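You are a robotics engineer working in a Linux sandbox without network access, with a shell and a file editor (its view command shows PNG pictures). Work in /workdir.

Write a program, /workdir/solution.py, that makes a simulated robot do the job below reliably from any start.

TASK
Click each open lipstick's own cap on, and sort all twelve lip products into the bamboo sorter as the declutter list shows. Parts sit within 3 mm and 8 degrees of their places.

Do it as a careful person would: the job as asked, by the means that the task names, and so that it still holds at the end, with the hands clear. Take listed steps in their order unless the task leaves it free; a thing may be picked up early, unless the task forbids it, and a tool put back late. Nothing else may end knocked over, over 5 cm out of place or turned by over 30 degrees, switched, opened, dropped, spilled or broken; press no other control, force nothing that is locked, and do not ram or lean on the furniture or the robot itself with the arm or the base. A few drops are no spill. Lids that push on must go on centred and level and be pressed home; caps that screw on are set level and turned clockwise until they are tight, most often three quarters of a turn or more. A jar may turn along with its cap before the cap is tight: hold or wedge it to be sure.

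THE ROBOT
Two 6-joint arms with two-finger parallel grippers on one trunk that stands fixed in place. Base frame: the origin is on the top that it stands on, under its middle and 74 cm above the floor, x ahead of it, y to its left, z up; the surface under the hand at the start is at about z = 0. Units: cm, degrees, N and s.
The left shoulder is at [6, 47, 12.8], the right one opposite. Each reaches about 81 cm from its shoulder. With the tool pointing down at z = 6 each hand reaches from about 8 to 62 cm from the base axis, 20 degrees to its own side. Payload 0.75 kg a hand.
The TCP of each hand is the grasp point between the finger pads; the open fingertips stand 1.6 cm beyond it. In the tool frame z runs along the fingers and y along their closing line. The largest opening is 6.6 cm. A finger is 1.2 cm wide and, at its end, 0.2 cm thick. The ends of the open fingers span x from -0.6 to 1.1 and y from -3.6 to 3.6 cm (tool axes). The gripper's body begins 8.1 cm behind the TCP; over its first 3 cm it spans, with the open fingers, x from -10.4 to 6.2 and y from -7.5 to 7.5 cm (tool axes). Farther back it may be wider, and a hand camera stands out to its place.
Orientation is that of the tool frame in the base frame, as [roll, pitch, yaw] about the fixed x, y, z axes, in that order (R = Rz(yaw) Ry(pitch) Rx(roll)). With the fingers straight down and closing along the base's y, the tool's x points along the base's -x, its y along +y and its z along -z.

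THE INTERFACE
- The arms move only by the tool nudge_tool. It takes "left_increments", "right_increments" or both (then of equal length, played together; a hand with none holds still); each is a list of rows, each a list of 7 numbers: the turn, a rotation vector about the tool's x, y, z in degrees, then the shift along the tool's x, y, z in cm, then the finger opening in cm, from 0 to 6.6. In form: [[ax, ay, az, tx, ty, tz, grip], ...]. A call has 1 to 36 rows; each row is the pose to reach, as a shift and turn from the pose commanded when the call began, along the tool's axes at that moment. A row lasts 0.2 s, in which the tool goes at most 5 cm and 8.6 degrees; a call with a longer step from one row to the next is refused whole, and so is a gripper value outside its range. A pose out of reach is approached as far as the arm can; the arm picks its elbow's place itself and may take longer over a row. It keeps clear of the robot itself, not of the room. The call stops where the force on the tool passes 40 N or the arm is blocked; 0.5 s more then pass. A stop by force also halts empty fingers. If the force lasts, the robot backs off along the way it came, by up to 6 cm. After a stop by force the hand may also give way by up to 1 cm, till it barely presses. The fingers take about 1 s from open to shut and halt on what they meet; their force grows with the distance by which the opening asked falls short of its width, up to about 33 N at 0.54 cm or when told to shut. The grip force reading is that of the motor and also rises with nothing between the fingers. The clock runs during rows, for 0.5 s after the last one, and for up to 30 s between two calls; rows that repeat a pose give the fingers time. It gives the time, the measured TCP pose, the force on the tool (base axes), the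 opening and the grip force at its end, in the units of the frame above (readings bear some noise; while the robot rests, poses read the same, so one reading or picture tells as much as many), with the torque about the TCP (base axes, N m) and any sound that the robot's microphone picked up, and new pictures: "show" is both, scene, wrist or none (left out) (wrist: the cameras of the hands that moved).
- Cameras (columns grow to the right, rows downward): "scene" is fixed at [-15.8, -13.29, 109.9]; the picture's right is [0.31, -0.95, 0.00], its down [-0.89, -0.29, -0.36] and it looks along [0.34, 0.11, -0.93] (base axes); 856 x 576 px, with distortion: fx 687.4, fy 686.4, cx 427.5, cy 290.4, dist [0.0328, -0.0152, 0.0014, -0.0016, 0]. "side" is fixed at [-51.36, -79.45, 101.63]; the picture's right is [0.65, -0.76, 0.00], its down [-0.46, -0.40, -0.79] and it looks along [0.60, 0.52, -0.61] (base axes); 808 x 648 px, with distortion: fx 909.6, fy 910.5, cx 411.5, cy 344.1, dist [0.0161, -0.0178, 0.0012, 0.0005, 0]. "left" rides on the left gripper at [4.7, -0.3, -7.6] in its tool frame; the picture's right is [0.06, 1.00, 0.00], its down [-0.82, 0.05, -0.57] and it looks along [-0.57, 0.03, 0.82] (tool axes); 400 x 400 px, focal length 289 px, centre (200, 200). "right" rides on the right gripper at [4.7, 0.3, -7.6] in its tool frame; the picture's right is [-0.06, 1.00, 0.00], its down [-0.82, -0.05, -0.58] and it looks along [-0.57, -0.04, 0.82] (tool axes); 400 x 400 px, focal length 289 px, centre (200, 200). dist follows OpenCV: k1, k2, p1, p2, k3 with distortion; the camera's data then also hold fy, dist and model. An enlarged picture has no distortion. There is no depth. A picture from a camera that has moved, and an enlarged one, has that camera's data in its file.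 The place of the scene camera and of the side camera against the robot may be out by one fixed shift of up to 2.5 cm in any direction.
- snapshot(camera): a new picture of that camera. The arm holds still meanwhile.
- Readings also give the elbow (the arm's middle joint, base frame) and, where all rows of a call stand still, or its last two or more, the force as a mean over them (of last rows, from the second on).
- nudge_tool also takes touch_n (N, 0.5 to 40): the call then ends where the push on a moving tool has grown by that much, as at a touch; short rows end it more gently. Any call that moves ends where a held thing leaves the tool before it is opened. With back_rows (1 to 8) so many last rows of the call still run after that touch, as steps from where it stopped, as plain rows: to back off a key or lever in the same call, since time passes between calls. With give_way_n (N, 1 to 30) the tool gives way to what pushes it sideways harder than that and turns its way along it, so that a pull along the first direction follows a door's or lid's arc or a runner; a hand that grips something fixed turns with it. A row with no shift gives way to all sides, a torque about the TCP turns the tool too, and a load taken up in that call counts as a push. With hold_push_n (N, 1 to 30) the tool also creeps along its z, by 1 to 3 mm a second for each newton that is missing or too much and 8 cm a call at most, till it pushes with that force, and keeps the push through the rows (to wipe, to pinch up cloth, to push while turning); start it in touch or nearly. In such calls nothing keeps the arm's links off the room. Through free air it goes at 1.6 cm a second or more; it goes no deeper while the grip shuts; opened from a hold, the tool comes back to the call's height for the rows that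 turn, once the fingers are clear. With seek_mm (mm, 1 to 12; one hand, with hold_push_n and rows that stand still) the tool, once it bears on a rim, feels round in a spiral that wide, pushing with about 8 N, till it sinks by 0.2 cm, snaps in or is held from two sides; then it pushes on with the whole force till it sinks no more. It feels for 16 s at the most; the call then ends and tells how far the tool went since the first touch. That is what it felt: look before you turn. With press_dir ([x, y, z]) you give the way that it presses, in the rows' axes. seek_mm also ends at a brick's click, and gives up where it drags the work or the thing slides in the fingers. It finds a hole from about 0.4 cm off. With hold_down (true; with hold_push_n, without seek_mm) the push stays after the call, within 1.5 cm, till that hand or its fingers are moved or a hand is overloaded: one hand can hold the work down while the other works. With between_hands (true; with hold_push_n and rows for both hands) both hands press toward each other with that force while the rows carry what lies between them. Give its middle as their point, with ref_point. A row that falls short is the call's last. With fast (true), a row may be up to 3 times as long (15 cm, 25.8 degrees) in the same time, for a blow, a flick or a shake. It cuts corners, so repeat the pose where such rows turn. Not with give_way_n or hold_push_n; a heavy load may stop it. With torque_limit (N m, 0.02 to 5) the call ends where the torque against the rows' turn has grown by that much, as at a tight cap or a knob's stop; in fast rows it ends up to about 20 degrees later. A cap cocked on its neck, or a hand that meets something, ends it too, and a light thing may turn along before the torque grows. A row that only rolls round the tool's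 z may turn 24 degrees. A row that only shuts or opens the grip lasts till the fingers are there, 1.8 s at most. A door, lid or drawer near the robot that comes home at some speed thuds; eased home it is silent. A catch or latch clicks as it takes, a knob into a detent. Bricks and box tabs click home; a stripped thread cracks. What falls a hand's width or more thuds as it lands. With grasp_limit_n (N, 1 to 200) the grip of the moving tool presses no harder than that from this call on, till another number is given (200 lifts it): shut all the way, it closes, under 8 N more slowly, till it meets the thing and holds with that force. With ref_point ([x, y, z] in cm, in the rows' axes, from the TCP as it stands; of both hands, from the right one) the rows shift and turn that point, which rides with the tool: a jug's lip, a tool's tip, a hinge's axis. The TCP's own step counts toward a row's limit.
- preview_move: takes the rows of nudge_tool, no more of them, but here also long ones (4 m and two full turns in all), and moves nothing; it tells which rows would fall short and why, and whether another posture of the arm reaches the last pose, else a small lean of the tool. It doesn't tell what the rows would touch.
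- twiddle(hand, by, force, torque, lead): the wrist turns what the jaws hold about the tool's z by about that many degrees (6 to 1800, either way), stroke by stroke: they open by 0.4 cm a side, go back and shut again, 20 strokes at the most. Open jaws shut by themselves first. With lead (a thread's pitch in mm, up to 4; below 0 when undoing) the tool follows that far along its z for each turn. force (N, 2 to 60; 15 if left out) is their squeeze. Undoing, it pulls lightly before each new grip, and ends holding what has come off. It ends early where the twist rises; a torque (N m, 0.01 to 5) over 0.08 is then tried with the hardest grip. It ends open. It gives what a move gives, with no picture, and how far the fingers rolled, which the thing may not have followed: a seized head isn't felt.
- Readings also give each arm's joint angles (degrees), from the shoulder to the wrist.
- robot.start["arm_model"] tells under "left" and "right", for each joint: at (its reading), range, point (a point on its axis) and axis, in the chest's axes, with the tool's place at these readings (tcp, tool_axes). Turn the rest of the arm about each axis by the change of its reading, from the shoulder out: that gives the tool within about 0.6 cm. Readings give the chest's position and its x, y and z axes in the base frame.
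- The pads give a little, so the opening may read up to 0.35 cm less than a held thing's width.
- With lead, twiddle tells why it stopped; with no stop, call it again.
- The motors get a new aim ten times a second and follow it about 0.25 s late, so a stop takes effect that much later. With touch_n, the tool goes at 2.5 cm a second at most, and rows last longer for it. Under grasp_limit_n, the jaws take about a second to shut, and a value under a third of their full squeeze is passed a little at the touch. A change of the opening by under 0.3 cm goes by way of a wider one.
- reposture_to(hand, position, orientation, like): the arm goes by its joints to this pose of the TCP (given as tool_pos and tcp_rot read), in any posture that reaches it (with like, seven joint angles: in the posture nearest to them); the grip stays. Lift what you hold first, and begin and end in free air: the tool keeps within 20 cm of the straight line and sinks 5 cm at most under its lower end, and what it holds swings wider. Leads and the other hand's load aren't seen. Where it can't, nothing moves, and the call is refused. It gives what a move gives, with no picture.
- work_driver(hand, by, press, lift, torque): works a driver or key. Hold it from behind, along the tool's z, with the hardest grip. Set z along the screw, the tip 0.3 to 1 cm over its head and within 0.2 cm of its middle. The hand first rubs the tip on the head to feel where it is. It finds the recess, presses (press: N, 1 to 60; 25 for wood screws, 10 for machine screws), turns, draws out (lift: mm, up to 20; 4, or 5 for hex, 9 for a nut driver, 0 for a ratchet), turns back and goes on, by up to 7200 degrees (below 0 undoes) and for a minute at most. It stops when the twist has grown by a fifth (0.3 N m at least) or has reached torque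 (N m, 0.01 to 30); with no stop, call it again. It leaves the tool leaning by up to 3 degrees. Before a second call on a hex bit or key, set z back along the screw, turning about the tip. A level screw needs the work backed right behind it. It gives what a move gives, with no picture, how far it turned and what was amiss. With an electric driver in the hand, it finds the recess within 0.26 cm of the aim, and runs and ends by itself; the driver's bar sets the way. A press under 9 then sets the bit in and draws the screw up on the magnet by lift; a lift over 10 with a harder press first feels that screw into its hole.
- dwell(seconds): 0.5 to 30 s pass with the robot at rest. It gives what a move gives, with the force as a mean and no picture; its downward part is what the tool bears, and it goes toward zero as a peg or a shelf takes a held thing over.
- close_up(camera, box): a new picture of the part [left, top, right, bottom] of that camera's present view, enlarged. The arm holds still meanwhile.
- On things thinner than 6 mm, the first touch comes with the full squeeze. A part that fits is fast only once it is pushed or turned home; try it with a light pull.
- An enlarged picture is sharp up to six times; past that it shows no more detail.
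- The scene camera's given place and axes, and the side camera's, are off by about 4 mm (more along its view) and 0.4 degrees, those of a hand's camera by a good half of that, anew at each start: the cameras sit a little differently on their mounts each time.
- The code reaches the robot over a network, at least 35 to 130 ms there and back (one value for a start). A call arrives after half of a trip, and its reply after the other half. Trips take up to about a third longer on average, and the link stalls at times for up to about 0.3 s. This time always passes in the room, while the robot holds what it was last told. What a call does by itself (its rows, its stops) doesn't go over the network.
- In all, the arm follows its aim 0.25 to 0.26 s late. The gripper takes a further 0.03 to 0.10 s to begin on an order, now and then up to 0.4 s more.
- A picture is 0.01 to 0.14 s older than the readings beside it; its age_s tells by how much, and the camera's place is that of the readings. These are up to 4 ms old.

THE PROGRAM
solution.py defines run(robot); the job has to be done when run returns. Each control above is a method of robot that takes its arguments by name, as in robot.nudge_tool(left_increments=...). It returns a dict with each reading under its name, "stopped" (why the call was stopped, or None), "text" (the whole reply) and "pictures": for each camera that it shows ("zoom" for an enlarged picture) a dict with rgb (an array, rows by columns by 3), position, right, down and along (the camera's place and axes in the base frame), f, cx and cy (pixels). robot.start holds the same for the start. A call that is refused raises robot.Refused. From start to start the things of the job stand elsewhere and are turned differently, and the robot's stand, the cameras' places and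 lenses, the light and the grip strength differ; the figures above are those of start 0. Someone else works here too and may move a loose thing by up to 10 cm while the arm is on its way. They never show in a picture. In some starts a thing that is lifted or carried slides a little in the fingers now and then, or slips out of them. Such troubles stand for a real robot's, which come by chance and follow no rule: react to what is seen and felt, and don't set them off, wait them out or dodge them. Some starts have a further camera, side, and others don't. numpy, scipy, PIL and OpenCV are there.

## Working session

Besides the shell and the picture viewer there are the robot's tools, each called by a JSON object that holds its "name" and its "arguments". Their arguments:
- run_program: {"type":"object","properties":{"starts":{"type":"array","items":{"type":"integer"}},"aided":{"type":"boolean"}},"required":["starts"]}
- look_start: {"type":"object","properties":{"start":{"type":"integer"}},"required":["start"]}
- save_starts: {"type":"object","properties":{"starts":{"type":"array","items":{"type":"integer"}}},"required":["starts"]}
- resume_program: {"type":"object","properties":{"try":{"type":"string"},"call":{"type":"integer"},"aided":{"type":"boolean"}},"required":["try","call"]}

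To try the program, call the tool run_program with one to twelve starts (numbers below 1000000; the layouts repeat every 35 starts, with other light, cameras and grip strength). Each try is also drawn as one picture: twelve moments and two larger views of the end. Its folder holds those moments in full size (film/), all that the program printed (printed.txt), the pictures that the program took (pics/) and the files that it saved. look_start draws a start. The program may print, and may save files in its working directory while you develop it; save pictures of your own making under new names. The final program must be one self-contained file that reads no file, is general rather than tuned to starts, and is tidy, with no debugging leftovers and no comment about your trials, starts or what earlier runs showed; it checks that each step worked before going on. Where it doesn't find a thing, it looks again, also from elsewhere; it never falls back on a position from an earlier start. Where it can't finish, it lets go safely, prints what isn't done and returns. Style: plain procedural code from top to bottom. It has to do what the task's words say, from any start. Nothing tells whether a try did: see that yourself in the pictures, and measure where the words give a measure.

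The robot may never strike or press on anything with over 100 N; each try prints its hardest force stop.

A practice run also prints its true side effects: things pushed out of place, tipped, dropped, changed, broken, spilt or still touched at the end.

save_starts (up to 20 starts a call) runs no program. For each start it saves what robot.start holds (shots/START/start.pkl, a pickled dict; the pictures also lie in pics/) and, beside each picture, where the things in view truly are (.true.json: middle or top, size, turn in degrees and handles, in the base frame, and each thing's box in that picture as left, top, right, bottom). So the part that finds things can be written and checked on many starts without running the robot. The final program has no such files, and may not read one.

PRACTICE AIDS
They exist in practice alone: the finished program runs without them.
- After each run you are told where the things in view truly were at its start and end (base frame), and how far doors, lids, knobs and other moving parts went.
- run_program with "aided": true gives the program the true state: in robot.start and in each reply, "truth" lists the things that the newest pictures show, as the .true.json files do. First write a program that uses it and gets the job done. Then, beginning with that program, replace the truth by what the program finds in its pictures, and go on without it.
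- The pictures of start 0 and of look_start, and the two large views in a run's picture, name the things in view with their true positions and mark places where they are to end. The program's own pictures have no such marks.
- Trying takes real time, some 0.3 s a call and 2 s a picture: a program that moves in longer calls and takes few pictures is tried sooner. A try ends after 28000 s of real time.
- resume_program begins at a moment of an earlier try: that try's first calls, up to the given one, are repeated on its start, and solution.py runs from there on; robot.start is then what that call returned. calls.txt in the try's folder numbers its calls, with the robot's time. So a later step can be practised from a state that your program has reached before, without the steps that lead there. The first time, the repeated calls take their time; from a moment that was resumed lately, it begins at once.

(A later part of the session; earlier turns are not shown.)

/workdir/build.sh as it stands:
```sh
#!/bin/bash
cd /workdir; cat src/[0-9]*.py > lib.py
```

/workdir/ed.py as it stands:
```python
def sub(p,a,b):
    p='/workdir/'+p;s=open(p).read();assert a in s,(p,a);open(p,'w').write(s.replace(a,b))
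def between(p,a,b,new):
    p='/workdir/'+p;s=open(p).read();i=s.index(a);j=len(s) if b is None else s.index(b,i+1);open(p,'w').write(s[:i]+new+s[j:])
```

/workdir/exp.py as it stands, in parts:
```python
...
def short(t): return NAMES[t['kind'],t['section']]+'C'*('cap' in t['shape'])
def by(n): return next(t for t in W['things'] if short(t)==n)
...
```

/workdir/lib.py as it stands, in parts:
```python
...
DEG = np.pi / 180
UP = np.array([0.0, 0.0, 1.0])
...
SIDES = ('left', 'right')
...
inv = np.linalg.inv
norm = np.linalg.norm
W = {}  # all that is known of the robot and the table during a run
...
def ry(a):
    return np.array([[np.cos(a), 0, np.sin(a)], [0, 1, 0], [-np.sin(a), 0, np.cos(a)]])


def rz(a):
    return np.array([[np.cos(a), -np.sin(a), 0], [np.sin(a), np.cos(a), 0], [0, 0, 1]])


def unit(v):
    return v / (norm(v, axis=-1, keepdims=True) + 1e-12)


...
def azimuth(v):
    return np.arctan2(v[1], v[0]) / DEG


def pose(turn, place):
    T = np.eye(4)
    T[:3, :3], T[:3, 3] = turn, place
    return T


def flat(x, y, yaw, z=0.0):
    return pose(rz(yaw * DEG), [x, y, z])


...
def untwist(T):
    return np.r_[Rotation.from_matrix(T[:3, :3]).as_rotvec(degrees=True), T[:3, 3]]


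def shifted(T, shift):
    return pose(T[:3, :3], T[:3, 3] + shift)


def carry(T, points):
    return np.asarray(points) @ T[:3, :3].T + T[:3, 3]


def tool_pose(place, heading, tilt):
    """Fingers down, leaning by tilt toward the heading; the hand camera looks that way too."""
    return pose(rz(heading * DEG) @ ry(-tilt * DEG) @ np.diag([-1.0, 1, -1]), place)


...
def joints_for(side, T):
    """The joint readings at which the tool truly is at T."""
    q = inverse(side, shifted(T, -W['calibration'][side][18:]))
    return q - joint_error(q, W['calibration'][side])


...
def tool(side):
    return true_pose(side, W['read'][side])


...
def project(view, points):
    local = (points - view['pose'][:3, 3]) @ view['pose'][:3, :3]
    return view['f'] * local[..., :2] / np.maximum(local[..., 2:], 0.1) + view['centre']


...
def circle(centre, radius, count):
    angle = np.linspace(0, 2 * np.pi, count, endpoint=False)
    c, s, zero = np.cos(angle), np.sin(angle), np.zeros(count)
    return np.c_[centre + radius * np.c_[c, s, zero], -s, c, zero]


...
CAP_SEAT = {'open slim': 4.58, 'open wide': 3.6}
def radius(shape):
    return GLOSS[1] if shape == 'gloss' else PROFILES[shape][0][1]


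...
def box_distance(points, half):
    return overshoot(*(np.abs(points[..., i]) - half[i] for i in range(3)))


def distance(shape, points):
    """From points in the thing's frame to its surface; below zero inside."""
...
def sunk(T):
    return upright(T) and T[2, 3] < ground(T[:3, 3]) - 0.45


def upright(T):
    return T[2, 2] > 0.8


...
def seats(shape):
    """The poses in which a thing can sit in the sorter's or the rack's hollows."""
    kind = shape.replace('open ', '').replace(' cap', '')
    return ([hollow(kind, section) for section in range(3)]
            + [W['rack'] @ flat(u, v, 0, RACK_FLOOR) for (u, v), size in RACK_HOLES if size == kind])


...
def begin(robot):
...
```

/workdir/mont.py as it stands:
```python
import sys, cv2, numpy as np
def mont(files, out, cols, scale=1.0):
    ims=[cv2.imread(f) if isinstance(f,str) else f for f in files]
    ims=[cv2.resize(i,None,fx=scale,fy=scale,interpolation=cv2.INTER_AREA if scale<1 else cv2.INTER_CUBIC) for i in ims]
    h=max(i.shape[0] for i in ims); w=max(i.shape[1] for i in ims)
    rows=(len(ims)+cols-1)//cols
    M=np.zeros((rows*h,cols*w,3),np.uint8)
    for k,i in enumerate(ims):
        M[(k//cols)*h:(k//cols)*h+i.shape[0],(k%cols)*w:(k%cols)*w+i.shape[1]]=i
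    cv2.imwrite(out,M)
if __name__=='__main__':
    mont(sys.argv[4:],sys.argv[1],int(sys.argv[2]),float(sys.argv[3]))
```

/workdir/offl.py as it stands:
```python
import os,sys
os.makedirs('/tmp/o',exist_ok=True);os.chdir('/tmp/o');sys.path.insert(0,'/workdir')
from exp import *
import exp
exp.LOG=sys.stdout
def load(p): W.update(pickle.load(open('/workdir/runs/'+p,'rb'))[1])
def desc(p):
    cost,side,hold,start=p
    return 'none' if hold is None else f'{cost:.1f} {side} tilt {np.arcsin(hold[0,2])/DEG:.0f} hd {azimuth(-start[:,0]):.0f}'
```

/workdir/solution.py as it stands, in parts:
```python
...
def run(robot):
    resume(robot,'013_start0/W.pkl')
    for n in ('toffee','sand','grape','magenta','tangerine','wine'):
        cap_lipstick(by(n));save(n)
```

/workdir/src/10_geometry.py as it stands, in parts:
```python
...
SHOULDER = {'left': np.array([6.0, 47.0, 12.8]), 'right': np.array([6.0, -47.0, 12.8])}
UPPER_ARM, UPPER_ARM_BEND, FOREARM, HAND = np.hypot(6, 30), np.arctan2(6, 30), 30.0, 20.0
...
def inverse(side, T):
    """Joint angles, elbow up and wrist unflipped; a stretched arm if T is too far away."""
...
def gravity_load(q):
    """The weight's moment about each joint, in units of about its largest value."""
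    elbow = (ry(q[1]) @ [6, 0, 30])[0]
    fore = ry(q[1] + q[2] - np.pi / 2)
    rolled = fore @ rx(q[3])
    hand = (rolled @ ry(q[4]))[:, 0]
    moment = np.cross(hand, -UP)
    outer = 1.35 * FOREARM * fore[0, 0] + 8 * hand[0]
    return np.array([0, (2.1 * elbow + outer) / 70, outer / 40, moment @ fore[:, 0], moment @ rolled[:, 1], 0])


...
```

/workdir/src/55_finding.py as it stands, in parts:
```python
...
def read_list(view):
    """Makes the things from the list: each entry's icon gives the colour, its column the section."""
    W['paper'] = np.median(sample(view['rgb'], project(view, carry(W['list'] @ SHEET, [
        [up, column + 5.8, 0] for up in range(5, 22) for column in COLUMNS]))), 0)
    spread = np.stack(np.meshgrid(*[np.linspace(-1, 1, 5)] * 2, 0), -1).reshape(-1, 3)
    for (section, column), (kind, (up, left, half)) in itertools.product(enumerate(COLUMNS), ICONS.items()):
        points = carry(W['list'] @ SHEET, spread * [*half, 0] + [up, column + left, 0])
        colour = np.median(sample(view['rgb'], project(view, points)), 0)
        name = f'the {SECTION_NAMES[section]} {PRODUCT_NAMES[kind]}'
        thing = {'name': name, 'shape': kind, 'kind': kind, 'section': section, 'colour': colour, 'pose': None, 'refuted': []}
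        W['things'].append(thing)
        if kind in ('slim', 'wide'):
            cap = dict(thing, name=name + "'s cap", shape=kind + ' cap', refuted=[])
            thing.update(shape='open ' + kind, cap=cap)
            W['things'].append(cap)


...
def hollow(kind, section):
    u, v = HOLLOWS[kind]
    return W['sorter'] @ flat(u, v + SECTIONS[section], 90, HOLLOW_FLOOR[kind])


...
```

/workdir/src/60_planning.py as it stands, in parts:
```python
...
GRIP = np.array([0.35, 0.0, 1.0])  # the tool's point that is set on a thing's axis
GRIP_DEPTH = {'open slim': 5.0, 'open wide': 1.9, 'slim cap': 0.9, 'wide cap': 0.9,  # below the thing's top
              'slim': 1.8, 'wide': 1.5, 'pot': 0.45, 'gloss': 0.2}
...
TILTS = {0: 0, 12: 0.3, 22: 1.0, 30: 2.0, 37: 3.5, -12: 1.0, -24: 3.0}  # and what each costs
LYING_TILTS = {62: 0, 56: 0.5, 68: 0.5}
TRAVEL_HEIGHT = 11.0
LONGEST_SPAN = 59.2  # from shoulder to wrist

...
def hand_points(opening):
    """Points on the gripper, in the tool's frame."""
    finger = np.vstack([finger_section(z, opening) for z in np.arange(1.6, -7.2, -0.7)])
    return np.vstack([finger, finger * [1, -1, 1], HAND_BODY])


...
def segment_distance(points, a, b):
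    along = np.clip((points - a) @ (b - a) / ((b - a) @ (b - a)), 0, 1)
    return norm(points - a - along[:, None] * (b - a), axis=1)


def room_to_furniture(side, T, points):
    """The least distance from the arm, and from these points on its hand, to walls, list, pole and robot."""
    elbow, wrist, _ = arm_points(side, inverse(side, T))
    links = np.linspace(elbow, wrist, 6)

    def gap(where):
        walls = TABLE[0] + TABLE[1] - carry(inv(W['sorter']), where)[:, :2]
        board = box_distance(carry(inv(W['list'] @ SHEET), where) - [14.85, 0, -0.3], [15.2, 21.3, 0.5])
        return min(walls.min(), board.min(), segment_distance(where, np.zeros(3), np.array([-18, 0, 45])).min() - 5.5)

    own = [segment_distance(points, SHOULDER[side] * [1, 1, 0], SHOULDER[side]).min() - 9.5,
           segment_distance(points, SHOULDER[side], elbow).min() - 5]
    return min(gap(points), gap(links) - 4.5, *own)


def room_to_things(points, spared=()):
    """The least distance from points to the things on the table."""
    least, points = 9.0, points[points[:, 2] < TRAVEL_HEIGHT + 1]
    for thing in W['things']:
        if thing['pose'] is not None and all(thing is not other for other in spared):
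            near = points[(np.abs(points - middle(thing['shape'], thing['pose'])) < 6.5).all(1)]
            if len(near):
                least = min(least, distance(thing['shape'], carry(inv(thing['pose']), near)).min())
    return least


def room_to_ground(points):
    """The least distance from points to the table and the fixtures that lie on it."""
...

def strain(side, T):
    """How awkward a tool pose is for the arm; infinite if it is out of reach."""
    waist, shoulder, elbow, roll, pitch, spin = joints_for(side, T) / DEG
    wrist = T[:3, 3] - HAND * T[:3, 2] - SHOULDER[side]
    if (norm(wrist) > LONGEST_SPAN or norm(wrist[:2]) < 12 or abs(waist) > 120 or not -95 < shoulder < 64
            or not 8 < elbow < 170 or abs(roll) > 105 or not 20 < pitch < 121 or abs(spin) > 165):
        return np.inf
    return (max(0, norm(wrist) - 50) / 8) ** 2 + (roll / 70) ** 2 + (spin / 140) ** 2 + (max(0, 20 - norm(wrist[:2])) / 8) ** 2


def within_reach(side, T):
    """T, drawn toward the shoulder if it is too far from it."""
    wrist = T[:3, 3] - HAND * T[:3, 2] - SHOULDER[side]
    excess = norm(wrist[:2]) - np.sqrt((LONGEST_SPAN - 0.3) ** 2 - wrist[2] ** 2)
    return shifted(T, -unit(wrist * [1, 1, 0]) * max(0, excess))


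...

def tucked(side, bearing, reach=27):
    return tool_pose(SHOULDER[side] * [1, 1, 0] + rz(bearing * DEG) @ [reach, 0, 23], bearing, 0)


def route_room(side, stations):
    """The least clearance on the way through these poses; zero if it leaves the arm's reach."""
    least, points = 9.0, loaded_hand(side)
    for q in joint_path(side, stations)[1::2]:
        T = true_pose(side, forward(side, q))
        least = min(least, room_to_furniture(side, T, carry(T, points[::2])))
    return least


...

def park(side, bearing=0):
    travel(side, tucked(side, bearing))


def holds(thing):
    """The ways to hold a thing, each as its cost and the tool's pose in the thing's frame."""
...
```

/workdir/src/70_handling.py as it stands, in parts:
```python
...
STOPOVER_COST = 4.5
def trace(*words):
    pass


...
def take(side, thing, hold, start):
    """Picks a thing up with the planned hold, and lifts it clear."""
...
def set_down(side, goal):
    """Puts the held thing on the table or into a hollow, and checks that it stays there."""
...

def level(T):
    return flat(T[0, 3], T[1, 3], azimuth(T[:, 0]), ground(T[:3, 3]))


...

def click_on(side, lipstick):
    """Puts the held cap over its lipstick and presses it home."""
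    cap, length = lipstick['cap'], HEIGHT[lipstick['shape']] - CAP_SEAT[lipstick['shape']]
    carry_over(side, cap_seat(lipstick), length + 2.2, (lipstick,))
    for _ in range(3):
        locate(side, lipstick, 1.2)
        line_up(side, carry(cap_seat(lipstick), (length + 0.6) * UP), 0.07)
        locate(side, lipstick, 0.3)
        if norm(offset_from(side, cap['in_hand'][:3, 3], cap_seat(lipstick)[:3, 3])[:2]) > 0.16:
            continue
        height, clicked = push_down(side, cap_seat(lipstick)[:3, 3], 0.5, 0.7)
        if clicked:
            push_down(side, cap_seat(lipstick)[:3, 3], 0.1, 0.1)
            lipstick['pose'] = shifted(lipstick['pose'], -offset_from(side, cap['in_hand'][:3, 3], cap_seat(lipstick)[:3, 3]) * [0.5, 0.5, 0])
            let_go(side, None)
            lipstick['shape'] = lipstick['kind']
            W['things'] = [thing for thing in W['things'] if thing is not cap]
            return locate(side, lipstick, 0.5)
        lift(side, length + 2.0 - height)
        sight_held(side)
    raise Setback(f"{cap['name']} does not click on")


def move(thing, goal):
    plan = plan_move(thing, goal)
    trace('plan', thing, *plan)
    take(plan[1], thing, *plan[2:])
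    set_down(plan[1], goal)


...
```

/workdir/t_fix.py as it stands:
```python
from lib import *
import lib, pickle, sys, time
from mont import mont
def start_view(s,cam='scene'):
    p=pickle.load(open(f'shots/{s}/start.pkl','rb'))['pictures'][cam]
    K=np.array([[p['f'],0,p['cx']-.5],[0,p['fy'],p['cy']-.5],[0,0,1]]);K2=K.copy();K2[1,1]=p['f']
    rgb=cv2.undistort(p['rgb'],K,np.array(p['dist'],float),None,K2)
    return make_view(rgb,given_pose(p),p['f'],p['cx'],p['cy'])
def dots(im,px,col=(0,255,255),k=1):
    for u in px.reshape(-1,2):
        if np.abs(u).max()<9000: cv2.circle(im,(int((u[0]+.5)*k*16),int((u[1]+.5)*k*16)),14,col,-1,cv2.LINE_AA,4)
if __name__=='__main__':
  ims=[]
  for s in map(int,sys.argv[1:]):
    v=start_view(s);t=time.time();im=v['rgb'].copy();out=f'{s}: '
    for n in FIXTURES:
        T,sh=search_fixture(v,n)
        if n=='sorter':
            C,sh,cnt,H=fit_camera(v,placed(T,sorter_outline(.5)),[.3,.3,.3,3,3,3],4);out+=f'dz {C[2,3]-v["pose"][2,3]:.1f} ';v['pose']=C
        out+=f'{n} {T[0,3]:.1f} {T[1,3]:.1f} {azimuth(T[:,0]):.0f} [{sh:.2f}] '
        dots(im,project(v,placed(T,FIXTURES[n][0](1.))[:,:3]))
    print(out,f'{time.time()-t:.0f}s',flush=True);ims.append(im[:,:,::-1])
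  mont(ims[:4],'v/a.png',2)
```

```bash
cd /workdir; cat ed.py; python3 - <<'E'
from ed import *
p='src/60_planning.py'
sub(p,"LYING_TILTS = {62: 0, 56: 0.5, 68: 0.5}\n","STANDING_UP_TILTS = {62: 0, 56: 0.5, 68: 0.5}\nLYING_TILTS = {90: 0, -90: 0, 102: 0.5, -78: 0.5, 78: 1.0, -102: 1.0, 114: 2.0, -66: 2.0}\nSTOPOVER_COST = 4.5\n")
sub(p,"all(thing is not other for other in spared)","all(thing['name'] != other['name'] for other in spared)")
between(p,"def tucked(","def route_room(",'''def tucked(side, bearing, reach, height=23):
    return tool_pose(SHOULDER[side] * [1, 1, 0] + rz(bearing * DEG) @ [reach, 0, height], bearing, 0)


def parked(side):
    """Where the arm hides next to nothing from the scene camera."""
    return tucked(side, 0 if side == 'left' else -15, 27, 33)


def drawn_back(T, height):
    """T, raised by that much, and moved back so that the hand's camera still sees what was between the fingers."""
    lean = max(0, -T[2, 0])
    return shifted(T, height * (UP - unit(T[:3, 2] * [1, 1, 0]) * lean))


''')
between(p,"def park(",None,'''def holds(thing, goal):
    """The ways to hold a thing on its way to the goal, each as its cost and the tool's pose in the thing's frame."""
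    shape, standing, options = thing['shape'], upright(thing['pose']), []
    tilts = TILTS if standing else STANDING_UP_TILTS if upright(goal) else LYING_TILTS
    slides = {0: 0, 2: 1.5, -2: 1.5} if shape == 'gloss' else {0: 0} if upright(goal) else {0: 0.5, 1.2: 0, 2.4: 0.5}
    for tilt, slide in itertools.product(tilts, slides):
        level = HEIGHT[shape] - GRIP_DEPTH[shape]
        if standing:
            point = [slide, 0, level + 0.6 * (np.cos(tilt * DEG) + abs(np.sin(tilt * DEG)) - 1)]
        else:
            point = [np.sign(tilt) * min(0, radius(shape) - 1.0), 0, level - slide]
        options.append((tilts[tilt] + slides[slide] + (1.5 if tilt < 0 and standing and 'cap' in shape else 0),
                        tool_pose(point, 0, tilt) @ pose(np.eye(3), -GRIP)))
    return sorted(options, key=lambda option: option[0])


def spun(shape, T, hold):
    """The tool poses with this hold on a thing at T; they differ by turns that leave the thing looking the same."""
    spins = (0, 180) if shape == 'gloss' or not upright(T) else range(0, 360, 12)
    return [T @ flat(0, 0, spin) @ hold for spin in spins]


def approach_opening(shape):
    return round(2 * radius(shape) + 1.2, 1)


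def crowding(side, T, opening, spared):
    """The cost of the hand's being at T and above it, from how near it comes to anything; infinite if it does not fit."""
    points = carry(T, hand_points(opening))
    if points[:, 2].min() < 0:
        return np.inf
    room = min(room_to_things(points, spared) - 0.25, room_to_ground(points[points[:, 2] > points[:, 2].min() + 0.7]) - 0.25)
    if room < 0 or room_to_ground(points) < 0:
        return np.inf
    for higher in (T, within_reach(side, shifted(T, 8 * UP)), within_reach(side, drawn_back(T, 8))):
        room = min(room, room_to_furniture(side, higher, carry(higher, hand_points(opening))) - 0.7)
    return np.inf if room < 0 else 4 * max(0, 1 - room / 1.2) ** 2


def best_pose(side, poses, opening, spared, headroom):
    """The cheapest of these tool poses, as (cost, pose). The arm must reach the headroom above it too."""
    best = (np.inf, None)
    costs = [max(strain(side, T), strain(side, shifted(T, headroom * UP))) for T in poses]
    for i in np.argsort(costs):
        if costs[i] >= best[0]:
            break
        best = cheapest(best, (costs[i] + crowding(side, poses[i], opening, spared), poses[i]))
    return best


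def cheapest(*options):
    return min(options, key=lambda option: option[0])


def best_release(side, thing, hold, goal, spared):
    return best_pose(side, spun(thing['shape'], goal, hold), approach_opening(thing['shape']) - 0.3, (thing, *spared), 5)


def plan_move(thing, goal, spared=()):
    """The best way to take a thing to the goal with one arm, as (cost, side, hold, tool pose for taking it)."""
    shape, best, side = thing['shape'], (np.inf, None, None, None), holder(thing)
    if side and thing['pose'] is None:
        return best_release(side, thing, inv(thing['in_hand']), goal, spared)[0] + 2.0 * thing['slips'], side, None, None
    for (cost, hold), side in itertools.product(holds(thing, goal), SIDES):
        cost += 1.5 * sum(side == tried[0] and np.allclose(hold, tried[1]) for tried in thing['tried'])
        if cost < best[0]:
            cost += best_release(side, thing, hold, goal, spared)[0]
        if cost < best[0]:
            more, start = best_pose(side, spun(shape, thing['pose'], hold), approach_opening(shape), (thing,), 3)
            best = cheapest(best, (cost + more, side, hold, start))
    return best


def holder(thing):
    return next((side for side in SIDES if W['held'][side] and W['held'][side]['name'] == thing['name']), None)


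def free_spots(thing, near, size):
    """Places on the bare table with room for a thing of that radius; roomy ones and those near the given point first."""
    spots = np.stack(np.meshgrid(np.arange(8, 56, 1.5), np.arange(-44, 45, 1.5), 0), -1).reshape(-1, 3)
    gaps = [norm(spots, axis=1) - 7] + [norm(spots[:, :2] - SHOULDER[side][:2], axis=1) - 16 for side in SIDES]
    gaps += [box_distance(carry(inv(W[name]), spots), [*half, 9]) for name, half in FOOTPRINT.items()]
    gaps.append(box_distance(carry(inv(W['list']), spots) - [15, 0, 0], [20, 23, 9]))
    gaps += [distance(other['shape'], carry(inv(other['pose']), spots + UP)) - 1 for other in W['things']
             if other['name'] != thing['name'] and other['pose'] is not None]
    room = np.min(gaps, 0) - size
    costs, chosen = norm(spots[:, :2] - near, axis=1) + 5 * np.maximum(0, 3.5 - room), []
    for spot in spots[room > 1.2][np.argsort(costs[room > 1.2])]:
        if len(chosen) < 8 and all(norm(spot - other) > 5 for other in chosen):
            chosen.append(spot)
    return chosen


def standing_places(thing):
    """Where a thing can be stood for a while, within the reach of both arms if possible."""
    near = np.array([W['sorter'][0, 3] - 13, 0])
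    if thing['shape'] == 'gloss':
        return [flat(x, y, yaw) for x, y, _ in free_spots(thing, near, GLOSS[0] - 0.5)[:4] for yaw in (90, 30, -30)]
    places = [flat(x, y, 0) for x, y, _ in free_spots(thing, near, radius(thing['shape']))]
    if thing['shape'] in ('slim', 'open slim') and (thing['pose'] is None or upright(thing['pose'])):
        return [T for T in seats('slim')[1:] if room_to_things(carry(T, [2 * UP])) > 0.3][:4] + places
    return places


def lying_places(thing):
    """Where a thing can be laid so that it points away from a shoulder, for that arm to stand it up."""
    half = HEIGHT[thing['shape']] / 2
    level = pose(ry(90 * DEG), [-half, 0, radius(thing['shape'])])
    return [flat(x, y, azimuth(np.array([x, y]) - SHOULDER[side][:2]) + turn) @ level
            for turn in (0, 35, -35) for x, y, _ in free_spots(thing, np.array([W['sorter'][0, 3] - 13, 0]), half - 0.5)[:5]
            for side in SIDES if 30 < norm([x, y] - SHOULDER[side][:2]) < 50]


def best_stopover(thing, places, onward, budget=np.inf):
    """The best place to put a thing down, as (cost, place). onward tells the further cost for the thing once there."""
    best = (budget, None)
    for rank, place in enumerate(places):
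        cost = STOPOVER_COST + 0.15 * rank + (2 if 'slim' in thing['shape'] and not sunk(place) else 0)
        if cost < best[0]:
            cost += plan_move(thing, place)[0]
        if cost < best[0]:
            cost += onward(dict(thing, pose=place))
        best = cheapest(best, (cost, place))
    return best if best[1] is not None else (np.inf, None)


def plan_standing_up(thing):
    """Where to put a lying thing next, as (cost, place): on its foot if an arm can do so, or else turned round."""
    def stood_up(lying):
        return best_stopover(lying, standing_places(lying), lambda _: 0)

    best = stood_up(thing)
    return cheapest(best, best_stopover(thing, lying_places(thing), lambda turned: stood_up(turned)[0], best[0] - STOPOVER_COST))


def plan_route(thing, goal, spared=()):
    """Where to put a thing next on its way to the goal, as (cost, place). The place is the goal if it can go right there."""
    if not upright(goal if holder(thing) and abs(thing['in_hand'][2, 2]) > 0.7 else tool(holder(thing)) if holder(thing) else thing['pose']):
        return plan_standing_up(thing)
    best = (plan_move(thing, goal, spared)[0], goal)
    return cheapest(best, best_stopover(thing, standing_places(thing), lambda moved: plan_move(moved, goal, spared)[0], best[0]))
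''')
E
```

```text
def sub(p,a,b):
    p='/workdir/'+p;s=open(p).read();assert a in s,(p,a);open(p,'w').write(s.replace(a,b))
def between(p,a,b,new):
    p='/workdir/'+p;s=open(p).read();i=s.index(a);j=len(s) if b is None else s.index(b,i+1);open(p,'w').write(s[:i]+new+s[j:])
```

```bash
cd /workdir; python3 - <<'E'
from ed import *
p='src/60_planning.py'
sub(p,"""    if side and thing['pose'] is None:
        return best_release(side, thing, inv(thing['in_hand']), goal, spared)[0] + 2.0 * thing['slips'], side, None, None
""","""    if thing['pose'] is None:
        return best_release(side, thing, inv(thing['in_hand']), goal, spared)[0], side, None, None
""")
sub(p,"(thing['pose'] is None or upright(thing['pose']))","not lying(thing)")
sub(p,"def free_spots(",'''def lying(thing):
    """Whether a thing lies, or is held as it was picked up lying."""
    return abs(thing['in_hand'][2, 2]) < 0.7 if thing['pose'] is None else not upright(thing['pose'])


def free_spots(''')
between(p,"def plan_standing_up(",None,'''def plan_aside(thing):
    return best_stopover(thing, standing_places(thing), lambda _: 0)


def plan_standing_up(thing):
    """Where to put a lying thing next, as (cost, place): on its foot if an arm can do so, or else turned round."""
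    best = plan_aside(thing)
    return cheapest(best, best_stopover(thing, lying_places(thing), lambda turned: plan_aside(turned)[0], best[0] - STOPOVER_COST))


def plan_route(thing, goal, spared=()):
    """Where to put a thing next on its way to the goal, as (cost, place). The place is the goal if it can go right there."""
    best = (plan_move(thing, goal, spared)[0] + (3 * thing['fumbles'] if holder(thing) else 0), goal)
    return cheapest(best, best_stopover(thing, standing_places(thing), lambda moved: plan_move(moved, goal, spared)[0], best[0]))


def known(thing):
    return thing['pose'] is not None or holder(thing) is not None


def lipstick_of(cap):
    return next(thing for thing in W['things'] if thing.get('cap') is cap)


def cap_seat(lipstick):
    """Where the cap is when it is on."""
    return lipstick['pose'] @ flat(0, 0, 0, CAP_SEAT[lipstick['shape']])


def is_sorted(thing):
    goal = hollow(thing['kind'], thing['section'])
    return (thing['shape'] == thing['kind'] and thing['pose'] is not None and sunk(thing['pose'])
            and norm(thing['pose'][:3, 3] - goal[:3, 3]) < 0.6)


def plan_step(thing):
    """What to do with a thing next, as (cost, place, the lipstick that it is to go on there)."""
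    if lying(thing):
        return *plan_standing_up(thing), None
    if thing['shape'] == thing['kind']:
        return *plan_route(thing, hollow(thing['kind'], thing['section'])), None
    lipstick = lipstick_of(thing) if 'cap' in thing['shape'] else None
    if lipstick is None or lipstick['pose'] is None or lying(lipstick):
        return np.inf, None, None
    seat = cap_seat(lipstick)
    cost, place = plan_route(thing, seat, (lipstick,))
    return cost, place, lipstick if place is seat else None


def choose_among(things):
    """The first easy step for one of these things, or else the easiest, as (cost, place, lipstick, thing)."""
    best = (np.inf, None, None, None)
    for thing in things:
        cost, place, lipstick = plan_step(thing)
        best = cheapest(best, (cost + thing['setbacks'], place, lipstick, thing))
        if best[0] < 3:
            break
    return best


def choose_clearing(stuck):
    """A step that moves something away from a thing that no hand gets at."""
    def gap(other):
        return min(norm(other['pose'][:2, 3] - thing['pose'][:2, 3]) for thing in stuck)

    loose = [other for other in W['things'] if other['pose'] is not None and not (other['cleared'] or is_sorted(other))]
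    for other in sorted(loose, key=gap) if stuck else ():
        cost, place = plan_aside(other) if gap(other) < 13 and not lying(other) else (np.inf, None)
        if cost < np.inf:
            other['cleared'] = True
            return cost, place, None, other
    return np.inf, None, None, None


def choose_step():
    """The next step, as (place, lipstick, thing): first what is in hand, then all caps, then the sorting."""
    for thing in filter(None, W['held'].values()):
        cost, place, lipstick = plan_step(thing)
        return (place, lipstick, thing) if cost < np.inf and thing['setbacks'] < PATIENCE else (plan_aside(thing)[1], None, thing)
    pending = [thing for thing in W['things'] if known(thing) and not is_sorted(thing) and thing['setbacks'] < PATIENCE]
    uncapped = [thing for thing in pending if thing['shape'] != thing['kind']]
    products = [thing for kind in SORTING_ORDER for thing in pending if thing['shape'] == kind]
    for things in (uncapped, products):
        best = choose_among(things)
        if best[0] == np.inf:
            best = choose_clearing(things)
        if best[0] < np.inf:
            return best[1:]
    return None, None, None
''')
sub(p,"STOPOVER_COST = 4.5\n","STOPOVER_COST = 4.5\nSORTING_ORDER = ('gloss', 'pot', 'wide', 'slim')\nPATIENCE = 6  # setbacks with one thing\n")
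p='src/55_finding.py'
sub(p,"""        thing = {'name': name, 'shape': kind, 'kind': kind, 'section': section, 'colour': colour, 'pose': None, 'refuted': []}
""","""        thing = {'name': name, 'shape': kind, 'kind': kind, 'section': section, 'colour': colour, 'pose': None,
                 'refuted': [], 'tried': [], 'setbacks': 0, 'cleared': False}
""")
sub(p,"shape=kind + ' cap', refuted=[])","shape=kind + ' cap', refuted=[], tried=[])")
p='src/70_handling.py'
between(p,"def level(","def click_on(","")
sub(p,"STOPOVER_COST = 4.5\n","")
between(p,"def move(",None,'''def do_step(place, lipstick, thing):
    """Takes a thing, unless it is in hand already, and brings it to its place or onto its lipstick."""
    plan = plan_move(thing, place, (lipstick,) if lipstick else ())
    trace('plan', thing, *plan, place)
    _, side, hold, start = plan
    try:
        if hold is not None:
            take(side, thing, hold, start)
        if lipstick:
            click_on(side, lipstick)
        else:
            set_down(side, place)
    except Setback:
        thing['setbacks'] += 1
        thing['fumbles'] = thing.get('fumbles', 0) + 1
        thing['tried'] += [] if hold is None else [(side, hold)]
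        raise
''')
E
./build.sh; cat > t_plan.py <<'E'
import os,sys
from offl import *
L={**pickle.load(open('/workdir/lay0.pkl','rb')),**pickle.load(open('/workdir/lay1.pkl','rb'))}
def layout(s):
    W.clear();W.update(pickle.loads(pickle.dumps(L[s])))
    W.update(held=dict.fromkeys(SIDES),calibration={x:np.zeros(21) for x in SIDES},width={x:3 for x in SIDES})
    for t in W['things']: t.update(tried=[],setbacks=0,cleared=False)
    if s==33: by('grape')['pose']=flat(22.3,23.4,-87)@pose(ry(90*DEG),[-3.4,0,.985])
    for t in W['things']:
        if t['pose'] is None: t['pose']=flat(*free_spots(t,np.array([30,42.]),1)[0])
OUT=[]
def ftake(side,thing,hold,start):
    thing.update(in_hand=inv(hold),pose=None);W['held'][side]=thing
def fset(side,goal):
    t=W['held'][side];W['held'][side]=None;t['pose']=goal
def fclick(side,l):
    c=W['held'][side];W['held'][side]=None;l['shape']=l['kind'];W['things']=[t for t in W['things'] if t is not c]
def ftrace(w,*a):
    if w=='plan':
        t,cost,side,hold,start,place=a;tilt=round(np.arctan2(hold[0,2],-hold[2,2])/DEG)
        OUT.append(f"{short(t)[:3]+'C'*('cap' in t['shape'])}:{side[0]}{tilt}"+(f'({cost:.0f})' if cost>3 else ''))
lib.take=ftake;lib.set_down=fset;lib.click_on=fclick;lib.trace=ftrace
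def why(side,T,t):
    p=carry(T,hand_points(approach_opening(t['shape'])))
    return f"st {strain(side,T):.1f}/{strain(side,shifted(T,3*UP)):.1f} q {(joints_for(side,T)/DEG).round()} th {room_to_things(p,(t,)):.1f} gr {room_to_ground(p):.1f} fu {room_to_furniture(side,T,p):.1f} cr {crowding(side,T,approach_opening(t['shape']),(t,)):.1f}"
def simulate():
    for i in range(40):
        step=choose_step()
        if step[0] is None: break
        do_step(*step)
if __name__=='__main__':
  for s in map(int,sys.argv[1:]):
    layout(s);OUT.clear();t0=time.time();simulate()
    print(s,f'{time.time()-t0:.0f}s',len(OUT),' '.join(o for o in OUT if o[-2:] not in('l0','r0') and o[-3:] not in ('l12','r12','l22','r22')),'LEFT',[short(t) for t in W['things'] if not is_sorted(t)],flush=True)
E
export OMP_NUM_THREADS=1 OPENBLAS_NUM_THREADS=1; (python3 t_plan.py $(seq 0 2 34) > /tmp/a0 2>&1 & python3 t_plan.py $(seq 1 2 33) > /tmp/a1 2>&1; wait); cat /tmp/a0 /tmp/a1 | sort -n
```

```text
Still running in the background as job /tmp/bash_jobs.1000/b5f4597064c4 (pid 4172).
```

```bash
cat /tmp/a0 /tmp/a1 | sort -n
```

```text
0 74s 19 magC:l-12 graC:l30(4) tan:l30(4) aqu:r22(4) gra:l30(4) LEFT []
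1 86s 21 tan:l30 LEFT []
2 45s 21 tan:l30 LEFT []
3 46s 20 tan:l30 amb:r12(4) gra:r37(4) LEFT []
4 45s 21 winC:l-12 tan:l30 LEFT []
5 94s 21 graC:l22(3) tan:l30 gra:l30(3) LEFT []
6 30s 19 aqu:r22(4) lem:r30(4) tan:l37(5) LEFT []
7 157s 20 graC:l-78 graC:r62 blu:r-12 lem:r30(4) tan:l37(5) rub:r-24(7) LEFT []
8 119s 21 graC:l30(4) tan:l30 rub:r22(3) amb:r-12(4) gra:l30(4) LEFT []
9 142s 20 tan:l30 lem:r-24(4) LEFT []
10 212s 18 magC:l37(6) tan:l30(4) mag:l37(5) LEFT ['aqua']
```

```bash
cd /workdir; kill -- -$(cat /tmp/bash_jobs.1000/b5f4597064c4/pid); sed -i 's/if best\[0\] < 3:/if best[0] < 7:/; s/(cost + thing\[.setbacks.\], place/(cost + 2 * thing['"'"'setbacks'"'"'], place/' src/60_planning.py; ./build.sh; export OMP_NUM_THREADS=1 OPENBLAS_NUM_THREADS=1; python3 - <<'E' 2>&1 | head -40
import sys; sys.path.insert(0,'/workdir')
from t_plan import *
import cProfile,pstats
layout(8);cProfile.run('simulate()','/tmp/p');print(' '.join(OUT));pstats.Stats('/tmp/p').sort_stats('cumtime').print_stats(22)
E
```

```text
winC:l0 tofC:l0 sanC:l0 magC:l0 tanC:l0 graC:l30(4) aqu:r0 aqu:l0 rub:r30(3) amb:r0(3) lem:r0 lem:l0 blu:r12 lim:r0 tof:l0 mag:l12 gra:l37(6) win:l0 san:l12 tan:l30
Mon Dec 21 21:40:19 2026    /tmp/p

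         6989902 function calls (6989894 primitive calls) in 29.723 seconds

   Ordered by: cumulative time
   List reduced from 200 to 22 due to restriction <22>

   ncalls  tottime  percall  cumtime  percall filename:lineno(function)
        1    0.000    0.000   29.723   29.723 {built-in method builtins.exec}
        1    0.000    0.000   29.723   29.723 <string>:1(<module>)
        1    0.000    0.000   29.723   29.723 /workdir/t_plan.py:26(simulate)
       53    0.014    0.000   29.339    0.554 /workdir/lib.py:1258(plan_move)
      710    0.169    0.000   28.727    0.040 /workdir/lib.py:1239(best_pose)
       21    0.002    0.000   22.025    1.049 /workdir/lib.py:1405(choose_step)
       36    0.000    0.000   21.902    0.608 /workdir/lib.py:1380(choose_among)
       26    0.000    0.000   21.901    0.842 /workdir/lib.py:1366(plan_step)
       20    0.000    0.000   21.900    1.095 /workdir/lib.py:1341(plan_route)
      458    0.011    0.000   15.993    0.035 /workdir/lib.py:1254(best_release)
    28432    0.862    0.000   14.534    0.001 /workdir/lib.py:1135(strain)
     1851    0.200    0.000   13.662    0.007 /workdir/lib.py:1226(crowding)
    28432    0.253    0.000   12.697    0.000 /workdir/lib.py:133(joints_for)
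       20    0.001    0.000   12.690    0.634 /workdir/lib.py:1318(best_stopover)
     5553    0.188    0.000    8.577    0.002 /workdir/lib.py:1097(room_to_furniture)
       20    0.000    0.000    7.698    0.385 /workdir/lib.py:1673(do_step)
    28432    0.299    0.000    7.431    0.000 /workdir/lib.py:122(joint_error)
    28432    1.309    0.000    7.132    0.000 /workdir/lib.py:111(gravity_load)
    33985    3.101    0.000    5.614    0.000 /workdir/lib.py:97(inverse)
    11106    0.580    0.000    4.721    0.000 /workdir/lib.py:1102(gap)
    22212    1.522    0.000    2.790    0.000 /workdir/lib.py:1092(segment_distance)
```

```bash
cd /workdir; python3 - <<'E'
from ed import *
sub('src/10_geometry.py',"moment = np.cross(hand, -UP)","moment = np.array([-hand[1], hand[0], 0])")
p='src/60_planning.py'
between(p,"def strain(","def within_reach(",'''def strain(side, T):
    """How awkward a tool pose is for the arm; infinite if it is out of reach."""
    wrist = T[:3, 3] - HAND * T[:3, 2] - SHOULDER[side]
    span, reach = norm(wrist), norm(wrist[:2])
    if span > LONGEST_SPAN or reach < 12:
        return np.inf
    waist, shoulder, elbow, roll, pitch, spin = inverse(side, T) / DEG - W['calibration'][side][:6]
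    if not (abs(waist) < 120 and -95 < shoulder < 64 and 8 < elbow < 170 and abs(roll) < 105 and 20 < pitch < 121 and abs(spin) < 165):
        return np.inf
    return (max(0, span - 50) / 8) ** 2 + (roll / 70) ** 2 + (spin / 140) ** 2 + (max(0, 20 - reach) / 8) ** 2


''')
between(p,"def best_pose(","def cheapest(",'''def best_pose(side, poses, opening, spared, headroom, budget=np.inf):
    """The cheapest of these tool poses, as (cost, pose). The arm must reach the headroom above it too."""
    best = (np.inf, None)
    for cost, i in sorted((strain(side, T), i) for i, T in enumerate(poses)):
        if cost >= min(best[0], budget):
            break
        cost = max(cost, strain(side, shifted(poses[i], headroom * UP)))
        if cost < min(best[0], budget):
            best = cheapest(best, (cost + crowding(side, poses[i], opening, spared), poses[i]))
    return best


''')
sub(p,"""def best_release(side, thing, hold, goal, spared):
    return best_pose(side, spun(thing['shape'], goal, hold), approach_opening(thing['shape']) - 0.3, (thing, *spared), 5)""","""def best_release(side, thing, hold, goal, spared, budget=np.inf):
    return best_pose(side, spun(thing['shape'], goal, hold), approach_opening(thing['shape']) - 0.3, (thing, *spared), 5, budget)""")
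sub(p,"cost += best_release(side, thing, hold, goal, spared)[0]","cost += best_release(side, thing, hold, goal, spared, best[0] - cost)[0]")
sub(p,"approach_opening(shape), (thing,), 3)","approach_opening(shape), (thing,), 3, best[0] - cost)")
E
./build.sh; export OMP_NUM_THREADS=1 OPENBLAS_NUM_THREADS=1; (timeout 560 python3 t_plan.py $(seq 0 2 34) > /tmp/a0 2>&1 & timeout 560 python3 t_plan.py $(seq 1 2 33) > /tmp/a1 2>&1; wait); cat /tmp/a0 /tmp/a1 | sort -n
```

```text
0 39s 19 magC:l-12 graC:l30(4) aqu:r22(3) tan:l30(4) gra:l30(4) LEFT []
1 7s 21 tan:l30 LEFT []
2 4s 20 gra:l37(5) tan:l30 LEFT []
3 6s 20 amb:r0(3) gra:r37(4) tan:l30 LEFT []
4 5s 21 winC:l-12 tan:l30 LEFT []
5 12s 20 graC:l22(3) gra:l37(6) tan:l30 LEFT []
6 5s 19 aqu:r22(4) lem:r30(4) tan:l37(5) LEFT []
7 67s 20 graC:l-78 graC:r62 rub:r-24(6) lem:r30(4) blu:r-12 tan:l37(5) LEFT []
8 12s 20 graC:l30(4) rub:r30(3) amb:r0(3) gra:l37(6) tan:l30 LEFT []
9 58s 20 tan:l30 lem:r-24(4) LEFT []
10 96s 18 magC:l37(6) mag:l37(5) tan:l30(4) LEFT ['aqua']
11 149s 22 tofC:l-12 gra:l90 gra:l62 mag:l-90 mag:r62 rub:r0(3) tan:l30 lem:r37(8) LEFT []
12 83s 17 tan:l30(4) LEFT ['lemon']
13 4s 19 sanC:l30(4) tan:l30(4) LEFT []
14 3s 20 tan:l30 LEFT []
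15 10s 19 graC:l-12 blu:r-12 gra:l-12 tan:l30(4) LEFT []
16 6s 21 rub:r-24(7) tan:l30 LEFT []
17 6s 19 aqu:r30(7) tan:l30 LEFT []
18 4s 21 tan:l30 LEFT []
19 4s 20 aqu:r-12 gra:r30(3) tan:l30 LEFT []
20 43s 18 graC:l-24(5) aqu:r22(5) tan:l30(4) LEFT ['ruby']
21 80s 18 graC:l-24(6) tofC:l-24(9) aqu:r30(5) LEFT ['toffee']
22 3s 21 tan:l30 LEFT []
23 3s 19 aqu:r22(3) lem:r30(4) tan:l37(5) LEFT []
24 154s 20 graC:l30(4) mag:l-90 mag:l62(4) lem:r30(4) tan:l37(5) aqu:r37(10) LEFT []
25 2s 21 rub:r22(3) tan:l30 LEFT []
26 56s 20 aqu:r-12(4) LEFT []
27 4s 18 aqu:r22(4) mag:l-12 gra:l30 LEFT []
28 4s 19 aqu:r30(5) gra:r37(5) tan:l30 LEFT []
29 3s 20 graC:l0(3) tan:l30 LEFT []
30 5s 20 lem:r30(4) tan:l37(5) LEFT []
31 5s 19 aqu:r22(3) lem:r30(4) tan:l37(5) LEFT []
32 5s 19 gra:l37(5) tan:l30 LEFT []
33 8s 19 gra:l68(4) aqu:r22(4) lem:r30(5) tof:l-12 tan:l37(5) LEFT []
```

```bash
cd /workdir; export OMP_NUM_THREADS=1 OPENBLAS_NUM_THREADS=1; cat > /tmp/t1.py <<'E'
import sys; sys.path.insert(0,'/workdir')
from t_plan import *
for s,n in ((10,'aqua'),(12,'lemon'),(20,'ruby'),(21,'toffee'),(24,'aqua'),(11,'lemon'),(16,'ruby')):
    layout(s);t=by(n);W['things']=[t];print(s,n,t['pose'][:3,3],'yaw',round(azimuth(t['pose'][:,0])),'in tray frame',carry(inv(W['tray']),t['pose'][:3,3]),'sorter',W['sorter'][:2,3],'tray yaw',round(azimuth(W['tray'][:,0])))
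    side='left' if t['pose'][1,3]>0 else 'right';res=[]
    for c,h in holds(t,np.eye(4)):
        for T in spun(t['shape'],t['pose'],h):
            p=carry(T,hand_points(approach_opening(t['shape'])))
            res.append((-min(room_to_ground(p),room_to_furniture(side,T,p),.5)+(0 if strain(side,T)<99 else 5)+.1*c,round(np.arctan2(h[0,2],-h[2,2])/DEG),round(azimuth(-T[:,0])),why(side,T,t)))
    for r in sorted(res)[:2]: print('   ',r[1:])
E
python3 /tmp/t1.py
```

```text
10 aqua [ 19.  -47.4   0. ] yaw -82 in tray frame [-11.82 -11.86   0.  ] sorter [29.31 -1.9 ] tray yaw 0
    (37, 98, 'st 1.4/1.3 q [ -44.   -5.  149.   23.   68. -158.] th 9.0 gr 0.8 fu -0.8 cr inf')
    (30, 98, 'st 1.3/1.2 q [ -40.  -11.  152.   22.   64. -152.] th 9.0 gr 0.8 fu -1.6 cr inf')
12 lemon [ 10.9 -35.6   0. ] yaw -157 in tray frame [-19.98  -0.26   0.  ] sorter [29.3  -1.86] tray yaw 0
    (-24, 71, 'st 0.0/0.0 q [ 69.  -9. 147.  -1.  66.  -2.] th 9.0 gr 1.1 fu 0.4 cr inf')
    (-24, 59, 'st 0.0/0.0 q [ 64.  -9. 147.   2.  66.   3.] th 9.0 gr 1.0 fu 0.4 cr inf')
20 ruby [ 38.4 -31.5   0.4] yaw 104 in tray frame [7.12 5.58 0.4 ] sorter [29.33 -1.94] tray yaw 1
    (0, -76, 'st 0.5/0.5 q [ 25.  12. 115.   0.  53. 101.] th 9.0 gr -0.1 fu 6.3 cr inf')
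    (0, 104, 'st 0.3/0.3 q [ 26.  12. 115.   0.  53. -78.] th 9.0 gr -0.1 fu 6.0 cr inf')
21 toffee [18.1 47.7  0. ] yaw 27 in tray frame [-12.48  78.14   0.  ] sorter [29.33  3.07] tray yaw 0
    (-24, 3, 'st 0.0/0.0 q [  3. -15. 145.   0.  74.   0.] th 9.0 gr 3.6 fu 0.3 cr inf')
    (37, 135, 'st 1.4/1.4 q [ -21.   -9.  144.   14.   80. -163.] th 9.0 gr 3.3 fu 0.4 cr inf')
24 aqua [ 21.8 -42.2   0. ] yaw -76 in tray frame [-13.74  -7.05   0.  ] sorter [34.37 -1.79] tray yaw -3
    (30, -76, 'st 1.2/1.2 q [ 52.  -7. 148. -26.  62. 146.] th 9.0 gr 0.9 fu 0.4 cr inf')
    (37, -76, 'st 1.3/1.3 q [ 57.  -2. 146. -29.  66. 152.] th 9.0 gr 0.9 fu 0.9 cr 2.7')
11 lemon [ 10.7 -33.5   0. ] yaw 144 in tray frame [-25.02  -3.01   0.  ] sorter [34.31  3.07] tray yaw 0
    (-12, 24, 'st 0.1/0.1 q [ 60. -19. 152.   8.  57.  31.] th 9.0 gr 1.1 fu 0.5 cr inf')
    (-12, 36, 'st 0.1/0.1 q [ 62. -18. 151.   6.  57.  22.] th 9.0 gr 1.3 fu 0.5 cr inf')
16 ruby [ 13.2 -35.9   0. ] yaw 3 in tray frame [-22.51  -3.98   0.  ] sorter [34.31  3.12] tray yaw 3
    (-12, 3, 'st 0.1/0.1 q [ 39. -17. 152.   9.  55.  31.] th 9.0 gr 0.9 fu 0.6 cr inf')
    (37, -177, 'st 1.4/1.4 q [  31.   -2.  146.   17.   71. -163.] th 9.0 gr 0.7 fu 0.6 cr inf')
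```

```bash
cd /workdir; ls shots/10 shots/10/pics 2>/dev/null | head -20; python3 - <<'E'
from t_fix import *
F=pickle.load(open('fix.pkl','rb'))
ims=[]
for s,cam in ((0,'side'),(12,'scene'),(21,'scene')):
    v=start_view(s,cam)
    if cam=='scene': v['pose']=F[s]['pose']
    c=SHOULDER['left' if s==21 else 'right']*[1,1,0]
    u=project(v,c+[2,0,8]);x0,y0=int(u[0])-110,int(u[1])-110;k=3
    big=cv2.warpAffine(v['rgb'],np.array([[k,0,-x0*k],[0,k,-y0*k]],float),(660,660),flags=cv2.INTER_CUBIC)
    big=(255*(big/255.)**.55).astype(np.uint8)
    for r,z,col in ((9.5,0,(0,255,255)),(7,7,(255,255,0)),(5,12.8,(255,0,255))):
        dots(big,project(v,circle(c+[0,0,z],r,40)[:,:3])-[x0,y0],col,k)
    ims.append(big)
cv2.imwrite('v/a.png',np.hstack(ims)[:,:,::-1])
E
```

```text
shots/10:
pics
start.pkl

shots/10/pics:
000_left.json
000_left.png
000_left.true.json
000_right.json
000_right.png
000_right.true.json
000_scene.json
000_scene.png
000_scene.true.json
000_side.json
000_side.png
000_side.true.json
```

View /workdir/v/a.png

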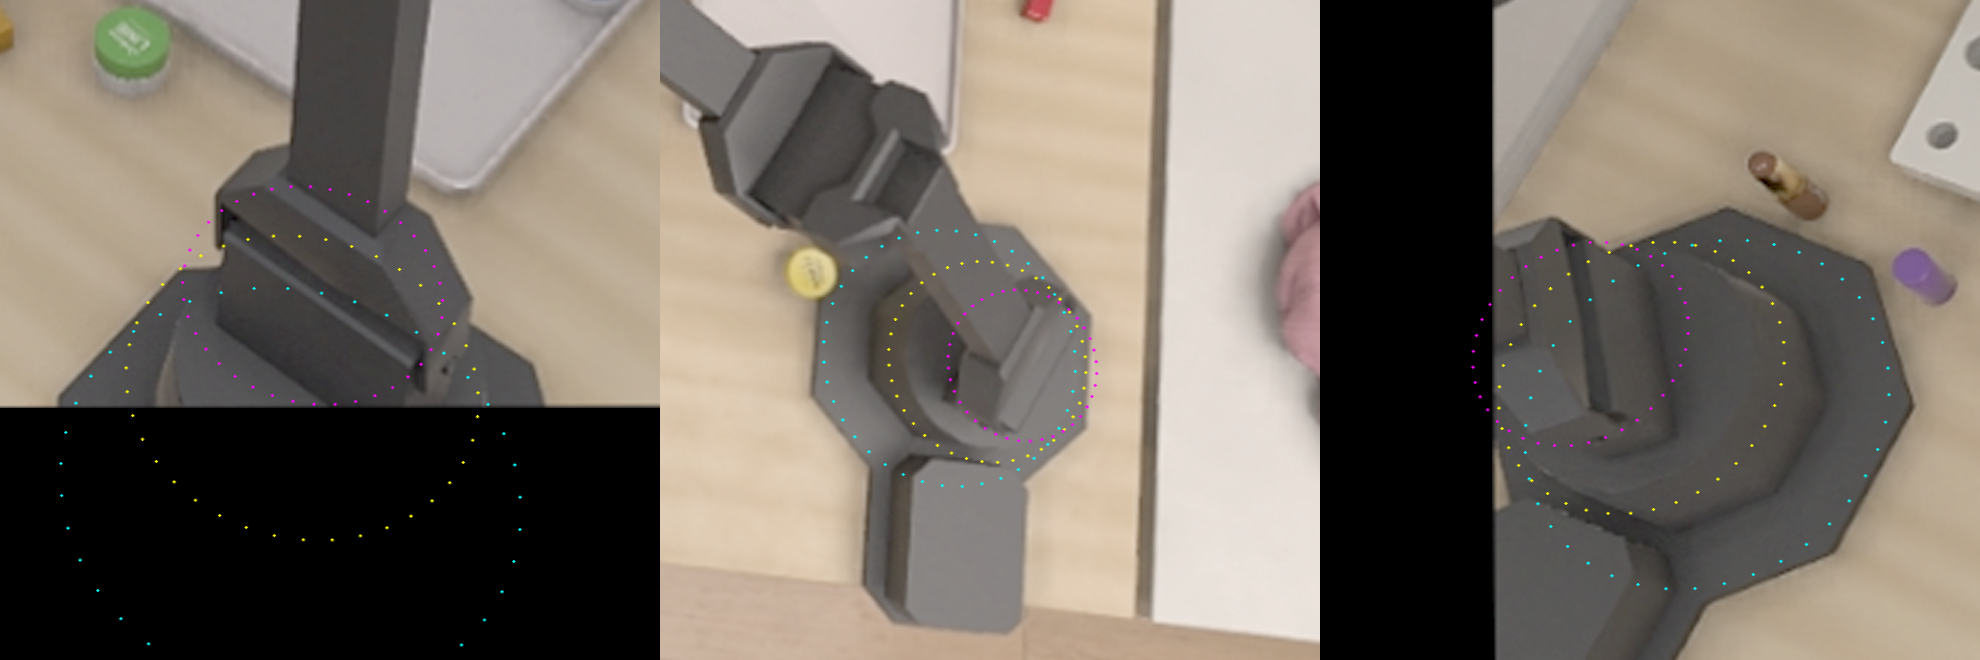

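```bash
cd /workdir; python3 - <<'E'
from ed import *
p='src/60_planning.py'
sub(p,"""    own = [segment_distance(points, SHOULDER[side] * [1, 1, 0], SHOULDER[side]).min() - 9.5,
           segment_distance(points, SHOULDER[side], elbow).min() - 5]
    return min(gap(points), gap(links) - 4.5, *own)""","""    base = segment_distance(points, SHOULDER[side] * [1, 1, 0], SHOULDER[side]) - np.interp(points[:, 2], *BASE_RADIUS)
    return min(gap(points), gap(links) - 4.5, base.min(), segment_distance(points, SHOULDER[side], elbow).min() - 4)""")
sub(p,"LONGEST_SPAN =","BASE_RADIUS = ([0.85, 7, 9], [10.6, 7.3, 6.0])  # heights, and an arm's foot's radius there\nLONGEST_SPAN =")
E
./build.sh; cat > solution.py <<'E'
import sys; sys.path.insert(0,'/workdir')
from exp import *
def run(robot):
    begin(robot);side='right';rng=np.random.default_rng(1);res=[]
    W['sorter']=flat(34,3,0);W['list']=flat(60,0,0)
    while len(res)<160:
        b=rng.uniform(0,70);r=rng.uniform(11,17);T=tool_pose(SHOULDER[side]*[1,1,0]+rz(b*DEG)@[r,0,rng.uniform(2,8)],b+rng.uniform(-165,165),rng.choice([0,12,22,30,37,-12,-24]))
        if strain(side,T)==np.inf: continue
        room=room_to_furniture(side,T,carry(T,hand_points(4.0)))
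        if not -1.5<room<3.5: continue
        mid=shifted(T,rz(b*DEG)@[9,0,6])
        rows=[[*untwist(inv(W['aim'][side])@X).tolist(),4.0] for X in (mid,T)]
        try: t=robot.preview_move(right_increments=rows)['text']
        except robot.Refused as e: t='REF '+str(e)
        res.append((round(room,1),round(r,1),round(T[2,3],1),(inverse(side,T)/DEG).round().tolist(),t))
    pickle.dump(res,open('res.pkl','wb'))
E
```

```text
(no output)
```

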